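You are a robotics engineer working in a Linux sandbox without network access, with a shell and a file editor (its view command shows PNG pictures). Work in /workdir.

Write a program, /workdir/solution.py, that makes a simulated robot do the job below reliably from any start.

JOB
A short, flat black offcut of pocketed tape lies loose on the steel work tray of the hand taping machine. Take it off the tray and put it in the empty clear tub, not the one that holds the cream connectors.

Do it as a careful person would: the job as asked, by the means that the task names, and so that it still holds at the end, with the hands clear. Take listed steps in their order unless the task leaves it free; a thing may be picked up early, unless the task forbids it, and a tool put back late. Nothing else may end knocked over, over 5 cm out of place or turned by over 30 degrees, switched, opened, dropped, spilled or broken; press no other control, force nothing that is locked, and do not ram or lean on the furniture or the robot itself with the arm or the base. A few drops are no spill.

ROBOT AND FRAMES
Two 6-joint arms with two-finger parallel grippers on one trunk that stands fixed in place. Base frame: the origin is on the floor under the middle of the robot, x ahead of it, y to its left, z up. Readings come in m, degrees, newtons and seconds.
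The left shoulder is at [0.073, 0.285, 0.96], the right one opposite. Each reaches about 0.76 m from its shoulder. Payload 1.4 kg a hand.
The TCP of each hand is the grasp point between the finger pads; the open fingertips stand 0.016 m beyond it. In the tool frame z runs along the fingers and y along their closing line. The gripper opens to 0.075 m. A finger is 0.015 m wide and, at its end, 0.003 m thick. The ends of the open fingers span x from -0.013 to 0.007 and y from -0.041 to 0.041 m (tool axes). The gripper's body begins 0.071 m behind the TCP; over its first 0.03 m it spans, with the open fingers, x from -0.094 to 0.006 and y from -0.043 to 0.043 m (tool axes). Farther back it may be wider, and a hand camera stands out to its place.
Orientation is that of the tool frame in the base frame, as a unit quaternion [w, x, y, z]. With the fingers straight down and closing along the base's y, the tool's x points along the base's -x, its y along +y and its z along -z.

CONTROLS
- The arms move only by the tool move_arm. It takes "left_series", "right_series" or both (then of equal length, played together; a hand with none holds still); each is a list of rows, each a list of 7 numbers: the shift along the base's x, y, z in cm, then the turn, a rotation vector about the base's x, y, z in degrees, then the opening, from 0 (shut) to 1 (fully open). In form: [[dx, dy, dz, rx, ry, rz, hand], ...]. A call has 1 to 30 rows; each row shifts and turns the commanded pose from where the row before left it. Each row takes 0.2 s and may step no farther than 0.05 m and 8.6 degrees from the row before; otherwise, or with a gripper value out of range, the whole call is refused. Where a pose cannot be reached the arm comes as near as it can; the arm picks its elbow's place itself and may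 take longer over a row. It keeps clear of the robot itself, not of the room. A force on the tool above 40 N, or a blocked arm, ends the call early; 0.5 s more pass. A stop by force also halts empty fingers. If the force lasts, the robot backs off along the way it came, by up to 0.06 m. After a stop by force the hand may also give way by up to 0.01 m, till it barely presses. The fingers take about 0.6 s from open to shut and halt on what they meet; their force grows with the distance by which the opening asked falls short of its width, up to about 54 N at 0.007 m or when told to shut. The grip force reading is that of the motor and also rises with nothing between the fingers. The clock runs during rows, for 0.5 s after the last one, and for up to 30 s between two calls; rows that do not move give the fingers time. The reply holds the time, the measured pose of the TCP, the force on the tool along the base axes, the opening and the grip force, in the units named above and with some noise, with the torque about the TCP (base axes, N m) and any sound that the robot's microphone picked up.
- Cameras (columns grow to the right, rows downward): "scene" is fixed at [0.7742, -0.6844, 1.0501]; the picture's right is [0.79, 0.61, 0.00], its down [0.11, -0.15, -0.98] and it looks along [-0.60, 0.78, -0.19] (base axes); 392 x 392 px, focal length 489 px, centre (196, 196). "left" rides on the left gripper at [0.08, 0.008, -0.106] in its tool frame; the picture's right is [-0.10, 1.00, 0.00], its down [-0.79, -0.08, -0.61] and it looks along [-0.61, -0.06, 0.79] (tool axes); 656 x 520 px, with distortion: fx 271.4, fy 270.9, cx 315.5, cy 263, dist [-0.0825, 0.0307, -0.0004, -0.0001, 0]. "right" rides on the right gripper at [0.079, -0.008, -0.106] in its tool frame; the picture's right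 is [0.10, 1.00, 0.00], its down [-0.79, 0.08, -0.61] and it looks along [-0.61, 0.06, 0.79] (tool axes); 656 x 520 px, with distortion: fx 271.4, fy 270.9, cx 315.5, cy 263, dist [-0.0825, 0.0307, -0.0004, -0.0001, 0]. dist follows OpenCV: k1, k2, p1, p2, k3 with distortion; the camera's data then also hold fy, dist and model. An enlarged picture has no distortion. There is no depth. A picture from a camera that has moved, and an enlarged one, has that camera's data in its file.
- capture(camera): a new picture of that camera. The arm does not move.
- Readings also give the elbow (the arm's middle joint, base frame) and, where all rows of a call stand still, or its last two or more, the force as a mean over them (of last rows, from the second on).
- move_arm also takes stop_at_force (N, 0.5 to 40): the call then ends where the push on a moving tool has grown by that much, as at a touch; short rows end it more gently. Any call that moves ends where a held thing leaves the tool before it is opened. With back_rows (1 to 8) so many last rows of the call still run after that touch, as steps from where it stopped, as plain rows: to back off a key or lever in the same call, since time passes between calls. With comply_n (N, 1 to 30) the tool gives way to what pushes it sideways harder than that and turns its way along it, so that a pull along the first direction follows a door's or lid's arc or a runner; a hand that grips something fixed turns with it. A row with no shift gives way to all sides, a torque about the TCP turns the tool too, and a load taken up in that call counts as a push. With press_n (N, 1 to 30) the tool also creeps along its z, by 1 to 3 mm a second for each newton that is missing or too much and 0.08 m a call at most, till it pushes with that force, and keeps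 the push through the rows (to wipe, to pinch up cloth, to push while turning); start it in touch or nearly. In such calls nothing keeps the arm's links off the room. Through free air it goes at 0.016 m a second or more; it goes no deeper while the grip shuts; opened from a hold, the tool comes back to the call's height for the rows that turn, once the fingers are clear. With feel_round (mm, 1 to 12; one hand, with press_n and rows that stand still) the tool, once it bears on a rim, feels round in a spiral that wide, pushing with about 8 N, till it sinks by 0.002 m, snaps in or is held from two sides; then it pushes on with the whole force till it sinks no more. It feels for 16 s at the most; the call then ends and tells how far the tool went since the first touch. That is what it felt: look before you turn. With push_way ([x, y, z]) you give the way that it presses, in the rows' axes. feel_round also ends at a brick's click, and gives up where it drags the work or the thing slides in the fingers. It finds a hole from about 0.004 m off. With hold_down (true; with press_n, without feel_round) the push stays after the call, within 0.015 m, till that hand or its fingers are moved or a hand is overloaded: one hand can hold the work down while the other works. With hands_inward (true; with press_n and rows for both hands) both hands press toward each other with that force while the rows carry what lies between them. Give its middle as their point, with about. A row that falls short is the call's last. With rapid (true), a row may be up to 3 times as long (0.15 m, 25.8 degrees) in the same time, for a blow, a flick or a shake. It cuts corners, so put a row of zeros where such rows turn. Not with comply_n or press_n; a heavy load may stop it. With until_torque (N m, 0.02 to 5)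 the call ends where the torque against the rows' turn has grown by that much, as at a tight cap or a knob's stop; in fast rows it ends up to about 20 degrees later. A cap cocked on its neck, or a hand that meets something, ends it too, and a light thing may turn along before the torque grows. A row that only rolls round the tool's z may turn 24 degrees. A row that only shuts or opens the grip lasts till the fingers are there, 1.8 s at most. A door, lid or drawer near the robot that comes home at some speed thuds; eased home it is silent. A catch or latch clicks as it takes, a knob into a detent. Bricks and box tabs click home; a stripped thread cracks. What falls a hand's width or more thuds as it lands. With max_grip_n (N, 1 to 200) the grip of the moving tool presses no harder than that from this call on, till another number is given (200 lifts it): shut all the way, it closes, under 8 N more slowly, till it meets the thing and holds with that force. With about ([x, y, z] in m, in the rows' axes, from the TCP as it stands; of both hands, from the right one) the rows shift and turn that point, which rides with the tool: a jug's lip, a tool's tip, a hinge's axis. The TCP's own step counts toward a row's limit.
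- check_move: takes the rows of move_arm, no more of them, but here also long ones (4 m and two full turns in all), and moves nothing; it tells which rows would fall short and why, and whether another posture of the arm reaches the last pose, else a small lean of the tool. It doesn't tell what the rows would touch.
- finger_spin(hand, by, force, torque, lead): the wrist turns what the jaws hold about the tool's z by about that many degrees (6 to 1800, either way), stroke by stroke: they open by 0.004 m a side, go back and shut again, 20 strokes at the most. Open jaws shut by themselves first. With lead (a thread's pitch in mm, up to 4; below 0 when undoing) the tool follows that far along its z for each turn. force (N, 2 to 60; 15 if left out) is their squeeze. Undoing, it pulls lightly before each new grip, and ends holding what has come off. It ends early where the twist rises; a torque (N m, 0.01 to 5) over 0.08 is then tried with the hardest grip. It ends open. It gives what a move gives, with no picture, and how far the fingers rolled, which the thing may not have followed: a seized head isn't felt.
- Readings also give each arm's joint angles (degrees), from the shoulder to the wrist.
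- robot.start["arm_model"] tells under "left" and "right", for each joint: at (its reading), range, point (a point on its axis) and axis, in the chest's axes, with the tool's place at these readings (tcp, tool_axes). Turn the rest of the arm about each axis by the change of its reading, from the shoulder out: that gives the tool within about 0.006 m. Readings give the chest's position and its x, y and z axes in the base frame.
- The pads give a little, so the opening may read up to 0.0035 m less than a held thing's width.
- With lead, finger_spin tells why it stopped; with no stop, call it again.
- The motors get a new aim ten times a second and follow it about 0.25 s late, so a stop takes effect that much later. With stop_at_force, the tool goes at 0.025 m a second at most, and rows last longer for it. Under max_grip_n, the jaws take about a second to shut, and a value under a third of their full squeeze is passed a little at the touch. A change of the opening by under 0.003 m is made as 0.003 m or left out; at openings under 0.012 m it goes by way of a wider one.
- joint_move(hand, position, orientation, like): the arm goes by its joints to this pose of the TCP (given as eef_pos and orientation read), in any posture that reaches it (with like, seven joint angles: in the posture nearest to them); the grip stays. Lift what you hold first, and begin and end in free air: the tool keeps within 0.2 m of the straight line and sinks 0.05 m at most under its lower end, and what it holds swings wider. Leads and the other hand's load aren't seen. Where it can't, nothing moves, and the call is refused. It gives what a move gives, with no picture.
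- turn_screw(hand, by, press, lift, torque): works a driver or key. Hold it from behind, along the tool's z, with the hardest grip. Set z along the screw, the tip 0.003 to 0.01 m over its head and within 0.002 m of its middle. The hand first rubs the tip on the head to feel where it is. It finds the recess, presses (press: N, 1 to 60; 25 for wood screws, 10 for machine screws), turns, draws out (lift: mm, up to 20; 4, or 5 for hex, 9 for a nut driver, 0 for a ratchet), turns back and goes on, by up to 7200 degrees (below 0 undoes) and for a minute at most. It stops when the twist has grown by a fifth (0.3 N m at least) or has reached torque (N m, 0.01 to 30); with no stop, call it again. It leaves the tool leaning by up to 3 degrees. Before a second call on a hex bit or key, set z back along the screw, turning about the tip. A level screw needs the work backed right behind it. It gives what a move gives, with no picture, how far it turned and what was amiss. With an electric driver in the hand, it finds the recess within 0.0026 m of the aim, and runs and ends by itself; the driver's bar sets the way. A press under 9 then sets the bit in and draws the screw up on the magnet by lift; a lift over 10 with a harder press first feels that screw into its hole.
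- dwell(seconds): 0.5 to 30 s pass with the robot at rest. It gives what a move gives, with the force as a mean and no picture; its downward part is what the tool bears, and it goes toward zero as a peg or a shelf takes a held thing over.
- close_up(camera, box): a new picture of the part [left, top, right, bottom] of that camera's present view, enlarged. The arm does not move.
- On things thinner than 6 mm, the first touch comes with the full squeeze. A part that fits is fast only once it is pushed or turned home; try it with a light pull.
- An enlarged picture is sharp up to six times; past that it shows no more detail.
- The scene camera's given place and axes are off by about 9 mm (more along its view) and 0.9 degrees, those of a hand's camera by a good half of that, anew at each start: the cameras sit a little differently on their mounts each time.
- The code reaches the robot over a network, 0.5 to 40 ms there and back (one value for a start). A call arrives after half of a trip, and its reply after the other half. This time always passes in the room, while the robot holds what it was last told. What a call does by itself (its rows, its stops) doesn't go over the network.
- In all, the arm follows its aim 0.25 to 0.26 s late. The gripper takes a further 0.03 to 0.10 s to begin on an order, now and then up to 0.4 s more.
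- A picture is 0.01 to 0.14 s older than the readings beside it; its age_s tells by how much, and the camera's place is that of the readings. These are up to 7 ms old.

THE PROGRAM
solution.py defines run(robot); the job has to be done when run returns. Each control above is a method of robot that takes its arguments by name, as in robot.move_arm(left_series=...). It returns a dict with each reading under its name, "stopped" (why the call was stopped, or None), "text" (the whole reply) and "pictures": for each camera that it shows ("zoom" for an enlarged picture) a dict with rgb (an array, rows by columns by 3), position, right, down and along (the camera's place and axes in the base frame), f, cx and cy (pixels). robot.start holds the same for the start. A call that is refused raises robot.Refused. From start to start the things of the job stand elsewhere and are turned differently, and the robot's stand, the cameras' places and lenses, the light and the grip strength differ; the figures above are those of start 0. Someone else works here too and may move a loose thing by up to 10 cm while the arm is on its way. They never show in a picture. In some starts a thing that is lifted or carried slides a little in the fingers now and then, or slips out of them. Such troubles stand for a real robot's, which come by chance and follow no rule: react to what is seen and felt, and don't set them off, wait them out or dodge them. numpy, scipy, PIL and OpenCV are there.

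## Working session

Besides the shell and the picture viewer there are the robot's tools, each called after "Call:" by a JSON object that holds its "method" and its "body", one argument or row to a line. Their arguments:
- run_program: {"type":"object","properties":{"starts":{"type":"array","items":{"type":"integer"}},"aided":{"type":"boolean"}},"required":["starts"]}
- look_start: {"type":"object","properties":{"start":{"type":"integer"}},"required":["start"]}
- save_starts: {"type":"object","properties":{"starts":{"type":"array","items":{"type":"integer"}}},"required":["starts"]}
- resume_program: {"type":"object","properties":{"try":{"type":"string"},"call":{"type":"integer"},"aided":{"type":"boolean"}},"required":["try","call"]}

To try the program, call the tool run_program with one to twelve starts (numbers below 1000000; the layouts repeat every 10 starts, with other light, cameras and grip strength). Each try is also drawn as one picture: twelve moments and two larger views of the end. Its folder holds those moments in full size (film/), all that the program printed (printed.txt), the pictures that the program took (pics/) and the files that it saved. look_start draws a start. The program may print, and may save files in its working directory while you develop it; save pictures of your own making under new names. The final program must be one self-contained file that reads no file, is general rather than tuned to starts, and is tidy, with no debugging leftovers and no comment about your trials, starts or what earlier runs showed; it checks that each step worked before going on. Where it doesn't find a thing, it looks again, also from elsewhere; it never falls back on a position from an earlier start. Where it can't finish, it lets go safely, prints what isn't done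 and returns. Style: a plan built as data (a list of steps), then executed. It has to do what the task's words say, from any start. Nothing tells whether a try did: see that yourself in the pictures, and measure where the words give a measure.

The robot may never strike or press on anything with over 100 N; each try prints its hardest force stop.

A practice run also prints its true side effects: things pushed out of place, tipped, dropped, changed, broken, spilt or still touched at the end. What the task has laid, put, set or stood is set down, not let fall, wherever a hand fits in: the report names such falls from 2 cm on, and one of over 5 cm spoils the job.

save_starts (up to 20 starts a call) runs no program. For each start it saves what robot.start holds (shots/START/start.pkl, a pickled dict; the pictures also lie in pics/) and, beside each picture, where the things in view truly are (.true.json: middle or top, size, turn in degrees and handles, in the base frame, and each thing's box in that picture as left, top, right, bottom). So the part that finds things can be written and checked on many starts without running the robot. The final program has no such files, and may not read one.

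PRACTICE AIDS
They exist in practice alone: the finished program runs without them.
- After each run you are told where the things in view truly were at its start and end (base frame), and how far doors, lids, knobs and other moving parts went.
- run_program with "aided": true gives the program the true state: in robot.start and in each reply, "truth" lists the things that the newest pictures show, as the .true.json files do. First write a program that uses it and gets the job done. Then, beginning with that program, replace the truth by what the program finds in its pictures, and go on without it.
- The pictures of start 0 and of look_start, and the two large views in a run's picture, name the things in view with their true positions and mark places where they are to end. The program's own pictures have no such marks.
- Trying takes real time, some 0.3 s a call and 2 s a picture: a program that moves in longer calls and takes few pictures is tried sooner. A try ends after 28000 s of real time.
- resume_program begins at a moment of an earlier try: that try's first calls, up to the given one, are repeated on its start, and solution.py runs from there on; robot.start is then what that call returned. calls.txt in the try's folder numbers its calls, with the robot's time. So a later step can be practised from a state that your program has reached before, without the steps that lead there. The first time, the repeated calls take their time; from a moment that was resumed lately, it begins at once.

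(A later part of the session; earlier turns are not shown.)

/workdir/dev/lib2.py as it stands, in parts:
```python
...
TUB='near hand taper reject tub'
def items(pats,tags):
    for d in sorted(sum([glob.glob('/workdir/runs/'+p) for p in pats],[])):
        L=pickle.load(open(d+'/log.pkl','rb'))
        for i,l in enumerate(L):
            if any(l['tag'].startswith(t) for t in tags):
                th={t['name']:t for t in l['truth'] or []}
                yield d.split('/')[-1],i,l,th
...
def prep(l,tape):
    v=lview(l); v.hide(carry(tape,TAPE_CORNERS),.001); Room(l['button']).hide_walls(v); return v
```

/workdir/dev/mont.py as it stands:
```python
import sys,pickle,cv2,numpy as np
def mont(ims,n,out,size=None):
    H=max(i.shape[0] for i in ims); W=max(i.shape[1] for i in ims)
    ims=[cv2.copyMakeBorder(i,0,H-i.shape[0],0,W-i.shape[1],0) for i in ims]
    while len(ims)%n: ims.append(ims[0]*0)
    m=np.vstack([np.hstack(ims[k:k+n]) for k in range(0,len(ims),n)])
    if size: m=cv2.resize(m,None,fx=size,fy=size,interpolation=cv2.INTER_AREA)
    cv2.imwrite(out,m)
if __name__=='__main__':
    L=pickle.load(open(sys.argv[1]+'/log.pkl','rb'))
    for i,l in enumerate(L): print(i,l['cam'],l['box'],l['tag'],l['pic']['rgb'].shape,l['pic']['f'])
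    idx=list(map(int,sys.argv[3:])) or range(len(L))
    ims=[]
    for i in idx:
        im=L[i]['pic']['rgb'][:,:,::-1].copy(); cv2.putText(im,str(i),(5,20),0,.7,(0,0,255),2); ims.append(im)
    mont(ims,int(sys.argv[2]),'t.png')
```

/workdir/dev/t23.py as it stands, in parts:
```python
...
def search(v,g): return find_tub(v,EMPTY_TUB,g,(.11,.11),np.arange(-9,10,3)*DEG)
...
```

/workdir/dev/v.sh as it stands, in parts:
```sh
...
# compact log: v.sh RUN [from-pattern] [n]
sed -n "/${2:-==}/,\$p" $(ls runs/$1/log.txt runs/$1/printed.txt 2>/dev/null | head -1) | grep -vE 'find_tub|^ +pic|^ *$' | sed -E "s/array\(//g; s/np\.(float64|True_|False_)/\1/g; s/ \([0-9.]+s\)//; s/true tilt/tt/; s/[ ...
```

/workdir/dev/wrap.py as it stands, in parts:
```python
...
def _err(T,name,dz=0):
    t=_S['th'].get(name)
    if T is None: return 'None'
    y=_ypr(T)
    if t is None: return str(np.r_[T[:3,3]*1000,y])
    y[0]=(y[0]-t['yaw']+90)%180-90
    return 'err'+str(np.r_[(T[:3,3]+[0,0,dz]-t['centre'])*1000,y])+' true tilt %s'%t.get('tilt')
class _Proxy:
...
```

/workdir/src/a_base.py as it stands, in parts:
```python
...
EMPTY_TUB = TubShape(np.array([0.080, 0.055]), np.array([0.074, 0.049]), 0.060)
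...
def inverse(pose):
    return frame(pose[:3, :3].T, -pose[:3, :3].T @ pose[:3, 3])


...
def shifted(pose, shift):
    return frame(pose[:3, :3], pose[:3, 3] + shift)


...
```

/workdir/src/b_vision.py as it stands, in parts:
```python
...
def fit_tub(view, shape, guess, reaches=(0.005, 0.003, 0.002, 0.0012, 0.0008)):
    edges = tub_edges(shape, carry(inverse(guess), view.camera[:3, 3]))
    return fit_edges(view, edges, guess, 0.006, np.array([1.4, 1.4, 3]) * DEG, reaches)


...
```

View /workdir/t.png

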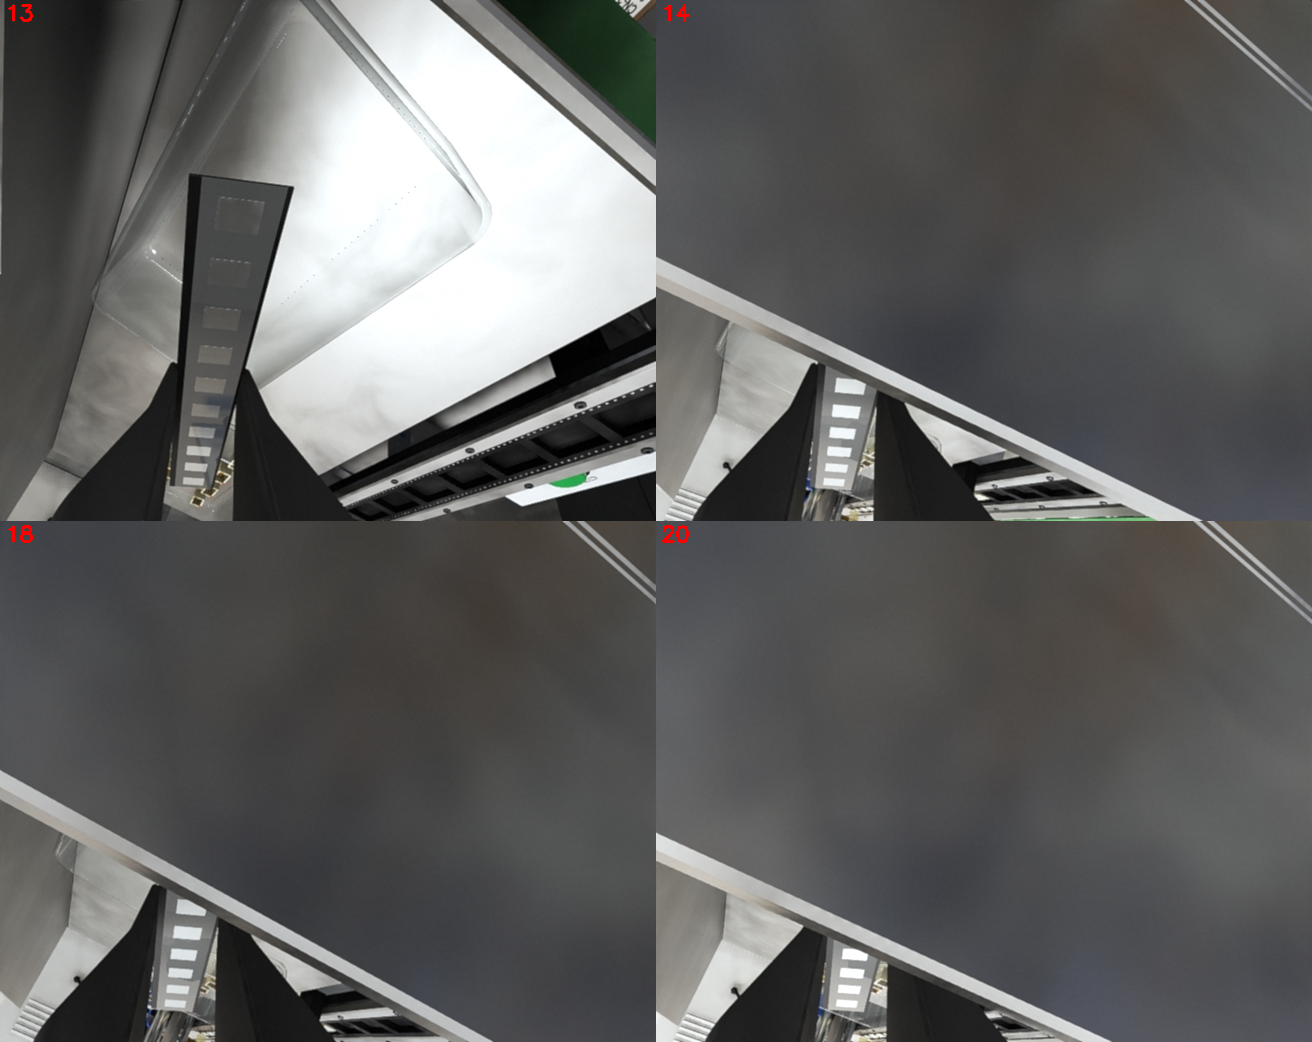

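```bash
cd /workdir && cat runs/018_start60/log.txt | sed -E "s/array\(//g; s/np\.(float64|True_|False_)/\1/g; s/  +/ /g; s/ \([0-9.]+s\)//; s/true tilt/tt/; s/[']//g; s/ w [0-9.]+ [0-9.]+//" | cut -c1-170 | head -135
```

```text
level [ 0.1 4.1 -1.9]
== find the machine
== park the left hand
 mv l 14 t=4.0 cmd [-52.1 250.6 13.5] [-2.1 -4. -1.6] pos [ 220.5 250.5 1003.3] F [2.1, -1.5, 1.7] 
== survey the tray
 mv r 19 t=8.3 cmd [ 92.6 226.5 -36.7] [-0.8 -3.1 1.5] pos [392.7 -97.5 953.3] F [-4.2, -2.8, -1.2] 
 pic 0 None
 pic 1 [158, 50, 474, 300]
 find_tape (err[-2.2 23. -5.3 -0.2 2.1 0.2] tt 0, 0.67 1.00)
 find_tub (err[-3.8 21.3 13.3 0.1 -2. 0.6] tt 0, 0.34 0.93)
 find_tub (err[-2.2 22.1 -4.4 -1.1 -1.1 -0.2] tt 0, 0.55 0.88)
 pic 2 [168, 145, 365, 301]
 lies_in (False_, low wall 93.8 z 0.0 | high wall 63.0 z 0.0..6.0 | ypr [-168. 0. 0.])
== choose a hold
 best_hold ([-8.8, 0. , 13.5]), [ 0., 6., 180.]))
== approach the offcut
 mv r 25 t=19.0 cmd [ -18.2 -44.8 -130.7] [ 0.5 -4.1 107.1] pos [ 372.8 -143.6 817.7] F [0.0, 0.0, -0.6] 
 pic 3 None
 find_tub (err[-1.6 20.4 2.1 -0.4 -0.6 0.1] tt 0, 0.55 0.59)
== line up over the offcut
 pic 4 [119, 0, 515, 313]
 find_tape (err[-0.4 19.7 0.7 0.1 2.5 -0.1] tt 0, 0.61 1.00)
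 see_tape_again (tip in tape, [-14.4, -3.4, 62.1]), cam, [0.3, 0. , 1.3]), float64(0.68))
 mv r 6 t=21.9 cmd [ 3. -6.7 -35.7] [-0.5 -0.2 0.1] pos [ 378.9 -145. 789.4] F [0.1, 1.1, 1.8] 
 pic 5 [139, 0, 534, 313]
 find_tape (err[ 0.3 16.3 3.1 0.1 2.7 -0. ] tt 0, 0.56 0.79)
Setback in line up over the offcut: the offcut has moved
 mv r 8 t=24.5 cmd [ 5. 3. 71.] [ 0.7 -1.1 0. ] pos [ 380.3 -144.6 850.2] F [-0.2, 0.5, -2.6] 
== survey the tray
 mv r 26 t=30.3 cmd [ 9.2 48. 96.1] [ -0.2 4.2 -107.4] pos [389.5 -95.5 953.2] F [-4.9, -2.0, -1.9] 
 pic 6 None
 pic 7 [158, 53, 472, 301]
 find_tape (err[-1.7 21.1 -2.2 -0. 2.7 0.4] tt 0, 0.70 1.00)
 find_tub (err[-1.9 19.6 12.1 -0.3 -2.2 0.6] tt 0, 0.32 0.87)
 find_tub (err[-2.1 19.8 -4.5 -1.4 -1.1 -0.1] tt 0, 0.55 0.89)
 pic 8 [163, 147, 360, 303]
 lies_in (False_, low wall 106.2 z 3.7 | high wall 51.6 z 3.7..9.7 | ypr [-167.6 0. 0. ])
== choose a hold
 best_hold ([-18.8, 0. , 13.5]), [ 0., 6., 180.]))
== approach the offcut
 mv r 24 t=40.4 cmd [ -15.8 19.9 -128.1] [ 0.1 -4.3 107.1] pos [375.8 -78.2 822.1] F [3.1, 1.7, 0.6] 
== line up over the offcut
 pic 9 [124, 0, 519, 313]
 find_tape (err[-2.8 24. 0.3 0.4 3.2 0. ] tt 0, 0.69 0.97)
 see_tape_again (tip in tape, [-16.6, 0.1, 66.9]), cam, [0.3, 0. , 1.3]), float64(0.68))
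 mv r 7 t=42.8 cmd [ -3.2 1.3 -41.3] [-0.5 0.5 1. ] pos [375.7 -75.3 787.8] F [0.2, 0.3, 2.3] 
 pic 10 [144, 0, 540, 313]
 find_tape (err[-3.3 22.2 -0.4 0.4 3.2 -0. ] tt 0, 0.59 0.91)
 see_tape_again (tip in tape, [-21.1, 2. , 33.3]), cam, [0.3, 0. , 1.3]), float64(0.68))
 mv r 4 t=44.6 cmd [ -1.2 -2.2 -15.8] [-0.4 -0.2 -0.2] pos [373.9 -76.7 771.7] F [0.2, -0.2, 1.4] 
 pic 11 [148, 0, 557, 323]
 find_tape (err[-3.4 21. -0.4 0.4 3.1 -0.1] tt 0, 0.58 0.89)
 see_tape_again (tip in tape, [-21.3, 0.3, 17.2]), cam, [0.3, 0. , 1.3]), float64(0.68))
== grip the offcut
 mv r 9 t=47.4 cmd [ 0.5 -3. -26.8] [ 0. -0.1 -0.4] pos [375. -77.6 754.2] F [-1.1, 0.5, 8.2] 
 mv r 4 t=48.7 cmd [-1.4 -0. -5.2] [0.2 0. 0. ] pos [374.8 -77.5 753.5] F [-0.3, 0.9, 11.3] 
 mv r 3 t=51.6 cmd [0. 0. 0.] [0. 0. 0.] pos [376.4 -77.1 753.7] F [0.7, 2.7, 9.5] 
== lift the offcut
 mv r 9 t=54.3 cmd [ 5.3 4.5 83.6] [ 0.9 -1.1 0. ] pos [372.5 -77.6 813.3] F [4.6, 4.0, -2.2] 
 mv r 4 t=55.7 cmd [ 3.4 1.2 15.1] [-0.4 -1. -0.3] pos [376.2 -76.3 828. ] F [-3.0, -2.8, -0.8] 
 pic 12 [153, 0, 593, 348]
 find_tape (err[-2.5 19.1 0.2 0. 3.9 0.5] tt 0, 0.49 0.75)
== carry it to the empty tub
 choose_placing ([-1, -1]), -4, yaw, 123, hold, [-22.6, -0.2, 15.3]), [ 1.1, 1.5, 180. ]))
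 sighting_poses (12, [28.8, -0.6, 8.2]), [-57.9, 16. , -4. ]))
 mv r 12 t=59.4 cmd [110.5 -65.3 21.7] [ 7.5 10.9 17.2] pos [ 489.9 -140.4 858.9] F [-5.8, -1.9, -0.9] 
 pic 13 [130, 0, 559, 339]
 find_tape (err[ 1.7 11.3 0.1 0.2 15.7 -3.6] tt 15, 0.53 0.75)
 look_into_tub (low wall 10.9 z 82.6 | high wall -14.1 z 125.9..133.1 | ypr [-152.4 15.7 -3.5], tip, [-22.6, -0.3, -0.7]), [ 1.2, 1.5, 180. ]))
 find_tub (err[ 1.9 14.3 -0.9 -0.6 -1.4 -0.4] tt 0, 0.44 0.65)
== lower one end into the tub
 mv r 5 t=63.7 cmd [-14.5 20.3 9.3] [ 1.7 -0.6 1. ] pos [ 474.1 -121.4 860.9] F [8.0, 2.2, -0.8] 
 mv r 9 t=66.1 cmd [ 6.6 -9.7 -43.2] [-0.8 0.4 -0. ] pos [ 483. -128.4 825.6] F [1.7, 1.1, 1.1] 
 pic 14 [129, 0, 633, 399]
 find_tape (err[ 1.1 12.5 -0.2 0.4 15.9 -3.7] tt 16, 0.50 0.75)
 look_into_tub (low wall -6.2 z 44.0 | high wall 1.2 z 87.8..95.0 | ypr [-152.1 15.9 -3.6], tip, [-22.6, -0.2, -0.8]), [ 1.1, 1.5, 180. ]))
 find_tub (err[ 1.5 12.7 -0.7 -0.7 -0.8 -0.3] tt 0, 0.39 0.61)
Setback in lower one end into the tub: the tub is no longer where it was
 mv r 5 t=68.9 cmd [ 4.8 1.9 42.1] [ 0.6 -1.5 0. ] pos [ 486.1 -128.2 858.1] F [9.9, 3.9, -0.1] 
== carry it to the empty tub
 choose_placing ([-1, -1]), -4, yaw, 124, hold, [-22.6, -0.2, 15.2]), [ 1.1, 1.5, 180. ]))
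 sighting_poses (12, [28.8, -0.6, 8.2]), [-57.1, 16. , -4. ]))
 mv r 5 t=70.7 cmd [ 4.6 -21.3 -6.4] [-0.6 1.8 -0.2] pos [ 492.4 -147.3 862.8] F [-6.5, -1.3, -0.6] 
 pic 15 [129, 0, 558, 339]
 find_tape (err[ 2.2 10.6 -0.2 -0. 16.4 -4.4] tt 16, 0.53 0.75)
 look_into_tub (low wall 10.3 z 80.3 | high wall -13.4 z 125.4..132.8 | ypr [-152.4 16.4 -4.1], tip, [-22.5, -0.3, -0.8]), [ 1.1, 1.3, 180. ]))
 find_tub (err[ 2.9 9.1 -0.3 -0.6 -0.7 -0.5] tt 0, 0.47 0.68)
== lower one end into the tub
 mv r 6 t=73.6 cmd [-17.4 24.6 3.4] [ 1.3 -1.1 0.1] pos [ 472.9 -126.3 855.8] F [9.6, 2.8, -0.5] 
 mv r 8 t=75.8 cmd [ 7.2 -9.4 -39.6] [-0.7 0.3 -0. ] pos [ 482.8 -132.3 826. ] F [-1.0, 1.0, 1.2] 
 pic 16 [128, 0, 631, 398]
 find_tape (err[ 1.9 11.5 0.3 -0.8 15.6 -3.8] tt 16, 0.50 0.75)
 look_into_tub (low wall -7.0 z 44.4 | high wall 1.3 z 87.5..94.7 | ypr [-152.2 15.6 -3.7], tip, [-22.5, -0.3, -0.8]), [ 1.1, 1.5, 180. ]))
 find_tub (err[ 1.1 11. -0.6 -0.8 -0. 0.2] tt 0, 0.42 0.63)
 see_tub err[ 1.1 11. -0.6 -0.8 -0. 0.2] tt 0
== seat it under the rim
 mv r 6 t=78.2 cmd [ 2.4 -0. -16.6] [ 0.6 0.5 -0.2] pos [ 483.8 -133. 809.5] F [-5.1, -0.7, 0.7] 
 mv r 5 t=80.0 cmd [ 5.8 -3.1 -11.3] [-0.2 -0.5 0. ] pos [ 488.2 -134.5 796.1] F [5.1, 3.1, 0.1] 
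 mv r 4 t=81.4 cmd [ -0.1 -3.2 -11.1] [-0.4 0.3 -0. ] pos [ 487.3 -136.8 786.2] F [-3.9, -0.1, 1.4] 
 mv r 4 t=82.7 cmd [ 1.1 -0.8 -7.7] [-0.1 -0.3 -0.2] pos [ 491.6 -136.5 783.6] F [-0.3, 0.7, 2.6] 
 pic 17 [124, 0, 649, 416]
 find_tape (err[ 2.7 10.1 -0.5 -0.2 14.4 -3.6] tt 15, 0.45 0.75)
 look_into_tub (low wall 5.2 z 4.5 | high wall -3.6 z 44.2..51.5 | ypr [-152.6 14.4 -3.6], tip, [-22.6, -0.3, -1. ]), [ 1.1, 3. , 180. ]))
== release it
 mv r 3 t=84.4 cmd [0. 0. 0.] [0. 0. 0.] pos [ 491. -137.2 782.3] F [-4.4, -0.6, 1.8] 
 mv r 9 t=86.7 cmd [ 5.4 1.9 83. ] [ 0.5 -1.3 -0. ] pos [ 491.6 -138.4 847.5] F [1.5, 1.1, -2.0] 
== check that it lies in the tub
 pic 18 [151, 0, 574, 335]
 find_tape (err[ 18.2 -15.4 -6.7 -0.4 14.7 -0.8] tt 14, 0.64 0.67)
 find_tub (err[ 1. 10.5 0.7 -0. -0.1 0.6] tt 0, 0.47 0.72)
 see_tub err[ 1. 10.5 0.7 -0. -0.1 0.6] tt 0
 lies_in (False_, low wall 26.9 z -4.8 | high wall -16.4 z 35.9..42.0 | ypr [-150.4 14.7 -0.8])
Setback in check that it lies in the tub: the offcut is not seen wholly in the tub
 mv r 3 t=88.7 cmd [ 0. -0. 7.2] [ 0. 0. -0.] pos [ 492.3 -138.3 854.2] F [-0.3, 0.8, -2.1] 
== survey the tray
 mv r 30 t=95.2 cmd [-104.4 42.5 95.8] [ -20.3 1.6 -123.8] pos [391.6 -97.4 955.4] F [2.0, 0.4, -1.0] 
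 mv r 2 t=96.2 cmd [0. 0. 0.] [0. 0. 0.] pos [391.8 -97.3 955.5] F [4.4, 1.6, 1.0] 
 pic 19 None
 pic 20 [166, 59, 474, 303]
 find_tape (err[ 8.1 20.5 -22.5 -2.5 11.1 0.4] tt 14, 0.60 0.74)
 find_tub (err[-4.5 21.4 13.6 -0. -2. 0.8] tt 0, 0.32 0.92)
 find_tub (err[-3.2 23. -3.8 0.3 -2.2 -0.4] tt 0, 0.54 0.84)
 pic 21 [169, 154, 366, 310]
 lies_in (False_, low wall 10.3 z -9.3 | high wall 1.0 z 21.5..27.3 | ypr [-151.9 11.1 0. ])
== choose a hold
 best_hold ([-36.1, 0. , 13.9]), [ 0., 16., 180.]))
== approach the offcut
 mv r 30 t=107.6 cmd [ 98.9 -16.6 -132.3] [ 32.9 -7.4 118. ] pos [ 489.1 -113.6 831.3] F [-4.9, -0.7, -0.4] 
 mv r 1 t=108.3 cmd [0. 0. 0.] [0. 0. 0.] pos [ 489.2 -113.6 831.4] F [-4.2, -0.4, 0.6] 
== line up over the offcut
 pic 22 [201, 0, 631, 340]
 find_tape (err[ 2.4 13.8 0. 0.2 15.2 0.1] tt 14, 0.58 0.70)
 see_tape_again (tip in tape, [-55.1, 9.1, 41.8]), cam, [ 0.5, -0. , 0.9]), float64(0.76))
 mv r 6 t=110.3 cmd [ -4.9 -8.6 -11.6] [4.2 2.7 3.1] pos [ 485.4 -121.8 820.3] F [-4.9, -1.1, 1.0] 
 pic 23 [114, 0, 638, 416]
```

```bash
cd /workdir && cat runs/018_start60/log.txt | sed -E "s/array\(//g; s/np\.(float64|True_|False_)/\1/g; s/  +/ /g; s/ \([0-9.]+s\)//; s/true tilt/tt/; s/[']//g; s/ w [0-9.]+ [0-9.]+//" | cut -c1-150 | tail -n +135 | grep -E 'find_tape|Setback|lies_in|pic|== grip' | head -110; python3 dev/mont.py runs/018_start60 2 18 20 22 23 >/dev/null
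```

```text
 pic 23 [114, 0, 638, 416]
 find_tape (err[ 1.9 12.4 -0.4 0.1 15. 0. ] tt 14, 0.53 0.71)
 pic 24 [76, 0, 601, 416]
 find_tape (err[ 2.9 12. -2.5 0.2 15.2 0.1] tt 14, 0.53 0.76)
Setback in line up over the offcut: something is in the way below the hand
 pic 25 None
 pic 26 [168, 58, 475, 302]
 find_tape (err[ 9.6 20.5 -23.3 -2.5 10.5 0.4] tt 14, 0.60 0.72)
 pic 27 [168, 153, 364, 309]
 lies_in (False_, low wall 11.1 z -10.2 | high wall 1.0 z 19.1..25.0 | ypr [-152. 10.5 0. ])
 pic 28 [212, 0, 635, 335]
 find_tape (err[ 18.2 -10.9 -11.1 -0.2 -18. 0.3] tt 14, 0.65 0.52)
Setback in line up over the offcut: the offcut has moved
 pic 29 None
 pic 30 [164, 53, 475, 300]
 find_tape (err[ 9.5 20.4 -23.3 -2.6 10.6 0.5] tt 14, 0.60 0.72)
 pic 31 [168, 150, 364, 306]
 lies_in (False_, low wall 11.0 z -10.0 | high wall 1.1 z 19.4..25.3 | ypr [-152. 10.6 0. ])
 pic 32 [208, 0, 617, 324]
 find_tape (err[ 2.6 14.1 0.5 0.2 14.8 0.3] tt 14, 0.59 0.70)
 pic 33 [91, 0, 616, 416]
 find_tape (err[ 1.4 12.8 -1. 0.2 15.1 0.1] tt 14, 0.54 0.70)
 pic 34 [118, 0, 643, 416]
 find_tape (err[ 2.5 11.9 -2. 0.1 15.1 0. ] tt 14, 0.52 0.76)
Setback in line up over the offcut: something is in the way below the hand
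 pic 35 None
 pic 36 [165, 56, 475, 301]
 find_tape (err[ 9.4 20.7 -23.1 -2.3 10.8 0.4] tt 14, 0.60 0.72)
 pic 37 [166, 152, 363, 308]
 lies_in (False_, low wall 10.8 z -9.9 | high wall 0.9 z 20.1..26.0 | ypr [-151.9 10.8 0. ])
 pic 38 [234, 0, 629, 313]
 find_tape (err[ 19. -11. -10.7 -0.2 17.3 -0.4] tt 14, 0.66 0.52)
Setback in line up over the offcut: the offcut has moved
 pic 39 None
 pic 40 [165, 57, 475, 303]
 find_tape (err[ 9.7 20.3 -22.7 -2.4 10.8 0.2] tt 14, 0.60 0.72)
 pic 41 [166, 154, 363, 310]
 lies_in (False_, low wall 11.3 z -10.0 | high wall 0.9 z 20.1..26.0 | ypr [-151.9 10.8 0. ])
 pic 42 [235, 0, 656, 333]
 find_tape (err[ 19.1 -11. -10.9 -0. -17.5 0.5] tt 14, 0.64 0.52)
Setback in line up over the offcut: the offcut has moved
 pic 43 None
 pic 44 [164, 56, 474, 302]
 find_tape (err[ 9.3 20.4 -22.4 -2.3 10.9 0.1] tt 14, 0.61 0.72)
 pic 45 [167, 153, 364, 309]
 lies_in (False_, low wall 10.6 z -9.5 | high wall 0.9 z 20.7..26.6 | ypr [-151.8 10.9 0. ])
 pic 46 [213, 0, 630, 330]
 find_tape (err[ 19.1 -11.6 -10. -0.1 16.3 -0.4] tt 14, 0.65 0.52)
Setback in line up over the offcut: the offcut has moved
 pic 47 None
 pic 48 [165, 58, 474, 303]
 find_tape (err[ 9.9 20.4 -23.5 -2.7 10.5 0.5] tt 14, 0.60 0.72)
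 pic 49 [168, 155, 365, 311]
 lies_in (False_, low wall 11.4 z -10.1 | high wall 1.4 z 18.9..24.8 | ypr [-152.1 10.5 0. ])
 pic 50 [231, 0, 656, 336]
 find_tape (err[ 18.7 -11.3 -10.7 0. 16.9 0.3] tt 14, 0.63 0.52)
Setback in line up over the offcut: the offcut has moved
 pic 51 None
 pic 52 [163, 53, 474, 300]
 find_tape (err[ 9.3 20.4 -22.6 -2.4 10.8 0.4] tt 14, 0.61 0.72)
 pic 53 [165, 151, 362, 307]
 lies_in (False_, low wall 10.8 z -9.9 | high wall 1.0 z 20.0..25.9 | ypr [-152. 10.8 0. ])
 pic 54 [187, 0, 625, 346]
 find_tape (err[ 2.3 13.8 -0. 0.2 15.2 0.4] tt 14, 0.58 0.70)
 pic 55 [116, 0, 640, 416]
 find_tape (err[ 2.1 12.2 -0.7 0.1 15. 0. ] tt 14, 0.53 0.73)
 pic 56 [125, 0, 649, 416]
 find_tape (err[ 1.6 12. -1.7 -0.1 15.2 -0. ] tt 14, 0.52 0.77)
== grip the offcut
Setback in grip the offcut: the offcut is not between the fingers
 pic 57 None
 pic 58 [164, 57, 474, 302]
 find_tape (err[ 9.3 20.4 -22.6 -2.4 -10.9 -0.3] tt 14, 0.60 0.72)
 pic 59 [165, 153, 362, 309]
 lies_in (False_, low wall 10.9 z -9.9 | high wall 0.9 z 20.2..26.1 | ypr [ 28.2 -10.9 0. ])
 pic 60 [223, 0, 651, 338]
 find_tape (err[ 18.9 -11.2 -10.6 -0.3 -17.9 0.3] tt 14, 0.65 0.52)
Setback in line up over the offcut: the offcut has moved
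 pic 61 None
 pic 62 [166, 59, 476, 305]
 find_tape (err[ 10. 19.5 -23.8 -2.7 10.3 0.7] tt 14, 0.60 0.72)
 pic 63 [168, 156, 365, 312]
 lies_in (False_, low wall 11.8 z -10.0 | high wall 1.4 z 18.5..24.4 | ypr [-152.2 10.3 0. ])
 pic 64 [231, 0, 656, 336]
 find_tape (err[ 18.5 -11. -12. -0.3 18.7 -0.1] tt 14, 0.64 0.52)
Setback in line up over the offcut: the offcut has moved
 pic 65 None
 pic 66 [157, 48, 486, 308]
 find_tape (err[ 8.3 20.1 -21.8 -2.1 11.3 0.1] tt 14, 0.59 0.72)
 pic 67 [166, 153, 363, 309]
 pic 68 None
 pic 69 [55, 0, 444, 308]
 pic 70 [0, 109, 205, 272]
 pic 71 None
 pic 72 [179, 0, 560, 301]
 pic 73 [237, 90, 500, 298]
 lies_in (True_, low wall 8.0 z -16.2 | high wall 6.4 z 15.1..20.9 | ypr [-152.2 11.3 0. ])
```

View /workdir/t.png

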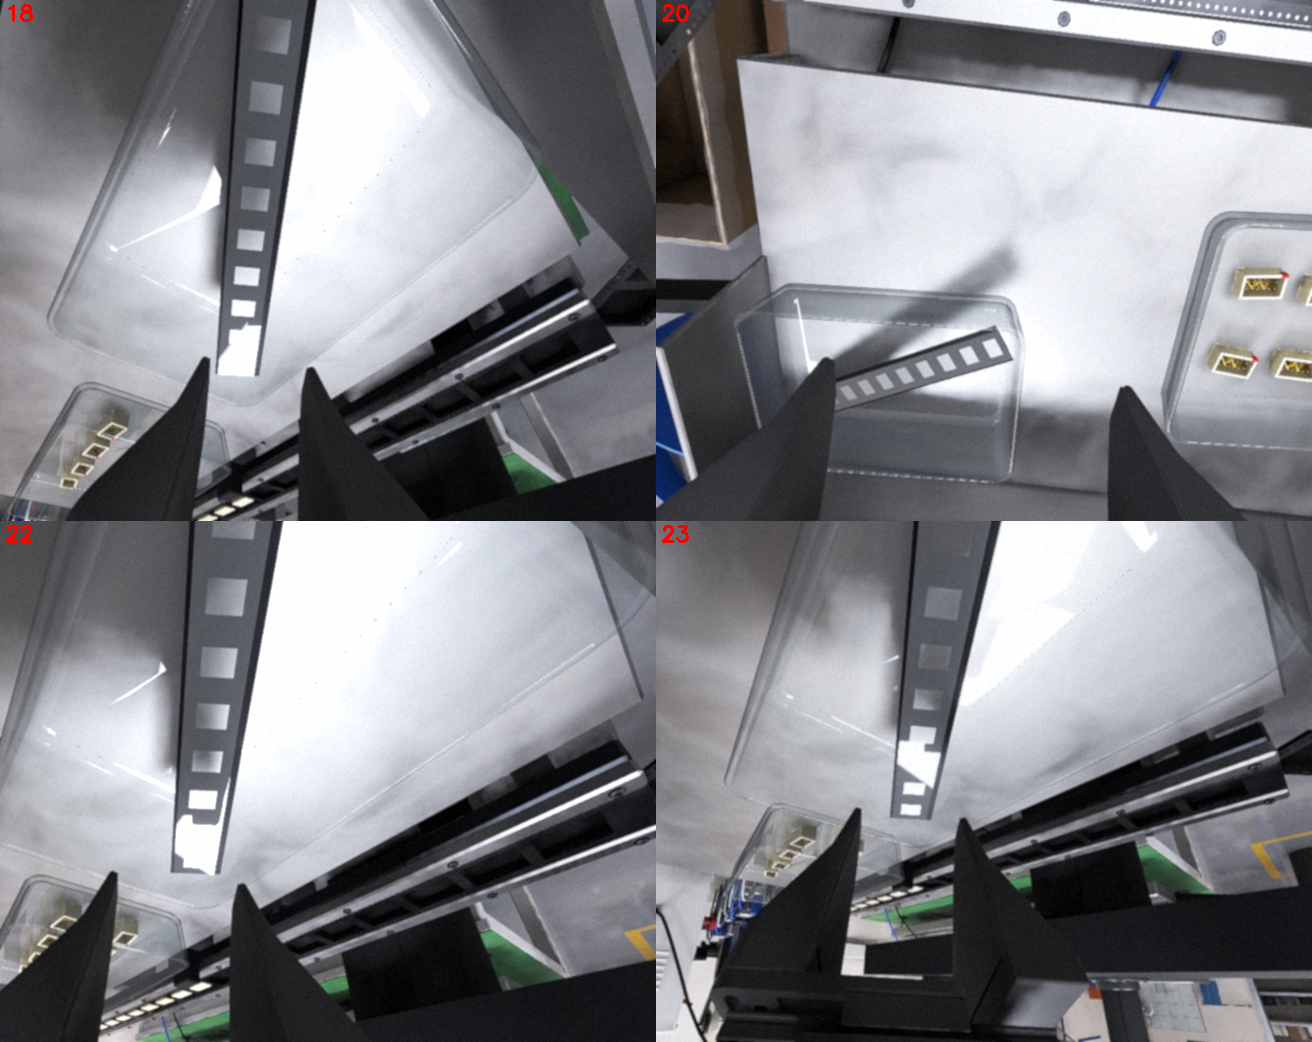

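```bash
cd /workdir && cat dev/lib2.py | head -70; ls runs | tr '\n' ' '; cat dev/ed.py
```

```text
exec(open('/workdir/dev/load.py').read())
TUB='near hand taper reject tub'
def items(pats,tags):
    for d in sorted(sum([glob.glob('/workdir/runs/'+p) for p in pats],[])):
        L=pickle.load(open(d+'/log.pkl','rb'))
        for i,l in enumerate(L):
            if any(l['tag'].startswith(t) for t in tags):
                th={t['name']:t for t in l['truth'] or []}
                yield d.split('/')[-1],i,l,th
def lview(l): return View(l['pic'],l['camera'],l['tool'],l['opening'])
def heldtape(l,v):
    g=l['tool']@inverse(l['hold']); f=find_tape(v,g,(.11,.03))
    return f and like(f.pose,g)
def relerr(tub,tape,th):
    """error of believed tub relative to tape: along tape, lateral (tub centre), z, yaw, lateral at the high end"""
    et=err(tape,th['tape sample']); eb=err(tub,th[TUB],.03)
    a=unit(tape[:3,0]*(1,1,0)); n=np.cross((0,0,1),a)
    dy=eb[3]-et[3]
    # a common yaw error turns the offset between them
    off=(np.array(th[TUB]['centre'])-th['tape sample']['centre'])*1000
    d=eb[:3]-et[:3]-np.cross((0,0,et[3]*DEG),off)
    return np.array([d@a,d@n,d[2],dy,d@n-dy*DEG*90])
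def truetub(l,tape,th):
    et=err(tape,th['tape sample']); t=th[TUB]
    R=turn((0,0,et[3]*DEG)); off=np.array(t['centre'])-th['tape sample']['centre']
    return frame(R@turn((0,0,t['yaw']*DEG)),tape[:3,3]+R@off-(0,0,.03))
def enh(v):
    g=np.log(v.grey+25); g=cv2.GaussianBlur(g,(0,0),1.0); h=g-cv2.GaussianBlur(g,(0,0),10)
    return cv2.cvtColor(np.clip(128+h*1200,0,255).astype(np.uint8),cv2.COLOR_GRAY2BGR)
import os
def dataset():
    if os.path.exists('/workdir/dev/sight.pkl'): return pickle.load(open('/workdir/dev/sight.pkl','rb'))
    D=[]
    for d,i,l,th in items(['011*','012*'],['carry','extra','lower']):
        if TUB not in th or 'tape sample' not in th: continue
        v=lview(l); tape=heldtape(l,v)
        if tape is None: continue
        D.append((d,i,l,th,tape))
    pickle.dump(D,open('/workdir/dev/sight.pkl','wb')); return D
def prep(l,tape):
    v=lview(l); v.hide(carry(tape,TAPE_CORNERS),.001); Room(l['button']).hide_walls(v); return v
002_start6 003_start6 004_start7 005_start7 006_start7 007_start0 007_start2 007_start3 007_start5 007_start8 007_start9 008_start6 008_start9 009_start20 009_start21 009_start22 009_start23 009_start24 009_start25 009_start27 009_start28 010_start31 010_start32 010_start33 010_start35 010_start38 011_start41 011_start42 011_start43 011_start44 011_start45 011_start48 012_start50 012_start51 012_start52 012_start53 012_start54 012_start55 012_start56 012_start57 012_start58 012_start59 013_start64 013_start65 014_start68 014_start74 015_start74 016_start74 017_start74 017_start75 017_start76 017_start84 018_start60 018_start61 018_start62 018_start63 018_start66 018_start67 018_start69 018_start70 018_start71 018_start72 018_start73 018_start77 def sub(f,a,b,n=1):
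    s=open(f).read(); assert s.count(a)==n,(f,a,s.count(a)); open(f,'w').write(s.replace(a,b))
def block(f,a,b,new):
    s=open(f).read(); i=s.index(a); j=s.index(b,i) if b else len(s); open(f,'w').write(s[:i]+new+s[j:])
A='src/a_base.py'; B='src/b_vision.py'; D='src/d_plan.py'; S='src/e_steps.py'; C='src/c_arm.py'; W='dev/wrap.py'
```

```bash
cd /workdir && cat > dev/t40.py <<'E'
import glob,re,collections,numpy as np
D=collections.defaultdict(list)
for d in sorted(glob.glob('runs/01[0-9]_*')):
    f=(glob.glob(d+'/log.txt')+glob.glob(d+'/printed.txt'))[0]; step=''
    for l in open(f):
        if l.startswith('=='): step=l[3:].strip()
        m=re.search(r"(find_tape|find_tub) .*'(\d\.\d\d) (\d\.\d\d)'",l)
        if m: D[step,m[1]].append((float(m[2]),float(m[3]),d[5:]))
        elif 'find_tape None' in l: D[step,'find_tape'].append((0,0,d[5:]))
for k,v in D.items():
    a=np.array([x[:2] for x in v])
    print(k,len(v),'score',np.percentile(a[:,0],[0,5,25,50]).round(2),'seen',np.percentile(a[:,1],[0,5,25,50]).round(2))
    if k[0][:4] in('lowe','seat','chec','carr'): print('     ',[x for x in sorted(v) if 'start61' not in x[2]][:5],[x for x in sorted(v,key=lambda x:x[1]) if 'start61' not in x[2]][:3])
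E
python3 dev/t40.py
```

```text
('survey the tray', 'find_tub') 180 score [0.19 0.24 0.36 0.47] seen [0.54 0.75 0.87 0.9 ]
('survey the tray', 'find_tape') 87 score [0.51 0.6  0.66 0.69] seen [0.72 0.72 1.   1.  ]
('line up over the offcut', 'find_tape') 188 score [0.   0.53 0.64 0.68] seen [0.   0.52 0.79 0.85]
('lift the offcut', 'find_tape') 50 score [0.45 0.49 0.58 0.64] seen [0.44 0.63 0.69 0.75]
('carry it to the empty tub', 'find_tape') 72 score [0.52 0.52 0.57 0.6 ] seen [0.44 0.53 0.72 0.75]
      [(0.52, 0.73, '012_start56'), (0.53, 0.75, '018_start60'), (0.53, 0.75, '018_start60'), (0.54, 0.69, '010_start31'), (0.55, 0.79, '010_start31')] [(0.68, 0.44, '014_start74'), (0.62, 0.45, '014_start74'), (0.61, 0.45, '014_start74')]
('carry it to the empty tub', 'find_tub') 122 score [0.3  0.4  0.46 0.54] seen [0.26 0.35 0.53 0.62]
      [(0.3, 0.59, '012_start58'), (0.35, 0.63, '010_start33'), (0.36, 0.45, '010_start31'), (0.38, 0.63, '010_start33'), (0.38, 0.65, '011_start44')] [(0.66, 0.26, '014_start74'), (0.62, 0.26, '014_start74'), (0.51, 0.31, '010_start31')]
('lower one end into the tub', 'find_tape') 73 score [0.   0.33 0.56 0.59] seen [0.   0.54 0.69 0.74]
      [(0.5, 0.75, '018_start60'), (0.5, 0.75, '018_start60'), (0.52, 0.74, '010_start35'), (0.53, 0.73, '012_start56'), (0.55, 0.68, '018_start72')] [(0.64, 0.45, '014_start74'), (0.64, 0.45, '014_start74'), (0.63, 0.6, '017_start76')]
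('seat it under the rim', 'find_tape') 52 score [0.45 0.52 0.55 0.58] seen [0.45 0.64 0.69 0.74]
      [(0.45, 0.75, '018_start60'), (0.5, 0.87, '018_start69'), (0.51, 0.76, '010_start33'), (0.52, 0.73, '012_start56'), (0.52, 0.87, '012_start59')] [(0.65, 0.45, '014_start74'), (0.64, 0.45, '014_start74'), (0.64, 0.6, '017_start76')]
('check that it lies in the tub', 'find_tape') 40 score [0.55 0.6  0.64 0.68] seen [0.59 0.64 0.68 0.76]
      [(0.55, 0.79, '018_start62'), (0.59, 0.82, '018_start77'), (0.6, 0.75, '012_start52'), (0.61, 0.68, '011_start41'), (0.62, 0.67, '011_start42')] [(0.64, 0.59, '017_start76'), (0.67, 0.61, '018_start72'), (0.69, 0.64, '012_start55')]
('check that it lies in the tub', 'find_tub') 62 score [0.43 0.46 0.51 0.56] seen [0.56 0.59 0.63 0.65]
      [(0.43, 0.68, '012_start56'), (0.45, 0.67, '010_start32'), (0.46, 0.82, '011_start48'), (0.46, 0.82, '011_start48'), (0.47, 0.71, '010_start31')] [(0.59, 0.56, '011_start42'), (0.63, 0.56, '012_start53'), (0.59, 0.59, '011_start41')]
('lower one end into the tub', 'find_tub') 38 score [0.   0.   0.54 0.58] seen [0.   0.   0.46 0.52]
      [(0.39, 0.61, '018_start60'), (0.42, 0.63, '018_start60'), (0.53, 0.5, '017_start74'), (0.54, 0.69, '013_start65'), (0.55, 0.48, '014_start74')] [(0.62, 0.31, '014_start74'), (0.58, 0.31, '014_start74'), (0.66, 0.45, '017_start76')]
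('choose a hold', 'find_tub') 8 score [0.49 0.5  0.52 0.53] seen [0.46 0.55 0.8  0.88]
('choose a hold', 'find_tape') 38 score [0.66 0.66 0.69 0.72] seen [0.42 0.45 0.52 0.57]
('approach the offcut', 'find_tub') 13 score [0.47 0.5  0.54 0.59] seen [0.37 0.44 0.56 0.57]
```

```bash
cd /workdir && cat dev/load.py; cat > dev/t41.py <<'E'
exec(open('/workdir/dev/lib2.py').read())
rng=np.random.default_rng(0)
R=[];G=[]
for d,i,l,th in items(['012*','018*'],['carry','lower']):
    if l['tub'] is None or l['hold'] is None: continue
    tape=l['tool']@inverse(l['hold'])
    v=prep(l,tape)
    f=fit_tub(v,EMPTY_TUB,l['tub']); G.append((f.score,f.seen))
    for k in range(6):
        a=rng.uniform(0,2*np.pi); r=rng.uniform(.025,.1)
        f=fit_tub(v,EMPTY_TUB,shifted(l['tub'],(r*np.cos(a),r*np.sin(a),0)))
        if f.seen>.3: R.append((f.score,f.seen,r))
R=np.array(R);G=np.array(G)
print(len(R),np.percentile(R[:,0],[5,25,50,75,90,95,99,100]).round(2))
print(np.percentile(G[G[:,1]>.3,0],[0,5,25,50]).round(2))
print(R[np.argsort(-R[:,0])[:12]].round(2))
E
time python3 dev/t41.py
```

```text
import sys,glob,pickle,json,time
sys.path.insert(0,'/workdir/dev')
for f in sorted(glob.glob('/workdir/src/*.py')): exec(compile(open(f).read(),f,'exec'))
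from mont import mont
np.set_printoptions(precision=1,suppress=True,linewidth=200)
def rpose(r,h='right'):
    q=r[h+'_orientation']; return frame(Rotation.from_quat([q[1],q[2],q[3],q[0]]).as_matrix(),r[h+'_eef_pos'])
def mkview(pic,read,E=np.eye(3),h='right',d=(0,0,0)):
    T=rpose(read,h); M=inverse(T)@camera_pose(pic); T=turned(T,E); return View(pic,T@shifted(M,d),T,read[h+'_width'])
def draw(im,v,edges,pose,col,k=1):
    for e in edges:
        a,b=((v.project(carry(pose,[e.start,e.end]))+.5)*k-.5)*16; cv2.line(im,tuple(a.astype(int)),tuple(b.astype(int)),col,1,cv2.LINE_AA,4)
def ypr(T): return Rotation.from_matrix(T[:3,:3]).as_euler('ZYX',degrees=True)
def err(T,t,dz=0):
    y=ypr(T); y[0]=(y[0]-t['yaw']+90)%180-90; return np.r_[(T[:3,3]+[0,0,dz]-t['centre'])*1000,y]
285 [0.1 0.1 0.2 0.3 0.4 0.5 0.6 0.6]
[0.3 0.4 0.6 0.6]
[[0.6 0.5 0. ]
 [0.6 0.4 0. ]
 [0.6 0.8 0. ]
 [0.6 0.4 0. ]
 [0.6 0.8 0. ]
 [0.6 0.5 0. ]
 [0.6 0.3 0.1]
 [0.5 0.4 0.1]
 [0.5 0.4 0. ]
 [0.5 0.4 0. ]
 [0.5 0.7 0. ]
 [0.5 0.4 0. ]]
real	0m25.523s
user	0m23.951s
sys	0m1.589s
```

```bash
cd /workdir && cat > dev/t42.py <<'E'
exec(open('/workdir/dev/lib2.py').read())
for d in sorted(glob.glob('runs/0*')):
    if not os.path.exists(d+'/log.pkl'): continue
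    L=pickle.load(open(d+'/log.pkl','rb')); last={}
    for i,l in enumerate(L):
        for t in l['truth'] or []:
            c=np.array(t.get('centre',t.get('top',[0,0,0])))
            if t['name'] in last:
                j,c0=last[t['name']]
                if np.linalg.norm(c-c0)>.02 and not (t['name']=='tape sample' and any(x['held'] for x in L[j:i+1])) and t['name'] in('tape sample',TUB,'connector feed tub'):
                    print(d[5:],t['name'][:16],'%d'%(1000*np.linalg.norm(c-c0)),j,L[j]['tag'][:8],'t',L[j]['read']['t'],'d %d'%(1000*np.linalg.norm(L[j]['tool'][:3,3]-c0)),'->',i,l['tag'][:8],'t',l['read']['t'],'d %d'%(1000*np.linalg.norm(l['tool'][:3,3]-c0)))
            last[t['name']]=(i,c)
E
python3 dev/t42.py
```

```text
Traceback (most recent call last):
  File "/workdir/dev/t42.py", line 10, in <module>
    if np.linalg.norm(c-c0)>.02 and not (t['name']=='tape sample' and any(x['held'] for x in L[j:i+1])) and t['name'] in('tape sample',TUB,'connector feed tub'):
                                                                      ~~~^^^^^^^^^^^^^^^^^^^^^^^^^^^^^
  File "/workdir/dev/t42.py", line 10, in <genexpr>
    if np.linalg.norm(c-c0)>.02 and not (t['name']=='tape sample' and any(x['held'] for x in L[j:i+1])) and t['name'] in('tape sample',TUB,'connector feed tub'):
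                                                                          ~^^^^^^^^
KeyError: 'held'
```

```bash
cd /workdir && sed -i "s/x\['held'\]/x.get('held',1)/; s/\['tool'\]\[:3,3\]/['read']['right_eef_pos']/g; s/l\['tag'\]\[:8\]/l['tag'][:8]/" dev/t42.py && sed -i "s/\['right_eef_pos'\]-c0/['right_eef_pos']-c0/g" dev/t42.py && python3 dev/t42.py
```

```text
009_start22 tape sample 60 2 survey t t 5.8 d 214 -> 3 line up  t 17.1 d 84
009_start22 tape sample 39 3 line up  t 17.1 d 115 -> 4 survey t t 25.6 d 239
009_start25 near hand taper  56 5 survey t t 10.9 d 240 -> 6 line up  t 19.5 d 127
010_start31 tape sample 59 4 line up  t 16.3 d 85 -> 5 line up  t 18.1 d 62
010_start32 near hand taper  62 2 survey t t 6.0 d 239 -> 3 line up  t 14.8 d 145
010_start38 tape sample 98 4 line up  t 14.7 d 82 -> 5 line up  t 16.7 d 50
011_start43 tape sample 73 4 line up  t 14.4 d 93 -> 5 line up  t 18.4 d 60
012_start54 near hand taper  30 2 survey t t 6.2 d 224 -> 3 line up  t 17.2 d 123
012_start56 tape sample 29 3 line up  t 18.7 d 83 -> 4 line up  t 21.0 d 51
012_start58 near hand taper  68 2 survey t t 6.0 d 241 -> 3 line up  t 17.1 d 146
013_start64 tape sample 31 6 choose a t 25.6 d 34 -> 7 survey t t 40.9 d 218
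013_start65 tape sample 32 6 choose a t 26.5 d 38 -> 7 survey t t 41.1 d 227
013_start65 tape sample 20 12 choose a t 62.1 d 34 -> 13 survey t t 77.2 d 227
014_start68 tape sample 50 4 choose a t 21.5 d 81 -> 5 choose a t 25.7 d 48
014_start74 near hand taper  38 2 survey t t 6.5 d 227 -> 3 choose a t 20.8 d 136
017_start74 tape sample 37 6 choose a t 27.6 d 30 -> 7 survey t t 42.8 d 214
017_start74 tape sample 20 12 choose a t 64.2 d 35 -> 13 survey t t 80.4 d 221
017_start75 tape sample 39 6 choose a t 25.4 d 39 -> 7 survey t t 40.0 d 236
017_start76 tape sample 26 6 choose a t 27.5 d 52 -> 7 survey t t 43.8 d 217
017_start84 tape sample 35 6 choose a t 27.8 d 32 -> 7 survey t t 42.8 d 212
018_start60 tape sample 58 4 line up  t 19.0 d 85 -> 5 line up  t 21.9 d 58
018_start61 tape sample 74 4 line up  t 20.1 d 83 -> 5 line up  t 23.2 d 52
018_start63 tape sample 76 4 line up  t 16.3 d 90 -> 5 line up  t 19.5 d 59
018_start71 tape sample 53 4 line up  t 18.9 d 87 -> 5 line up  t 23.1 d 55
018_start77 tape sample 53 4 line up  t 16.2 d 91 -> 5 line up  t 22.7 d 49
```

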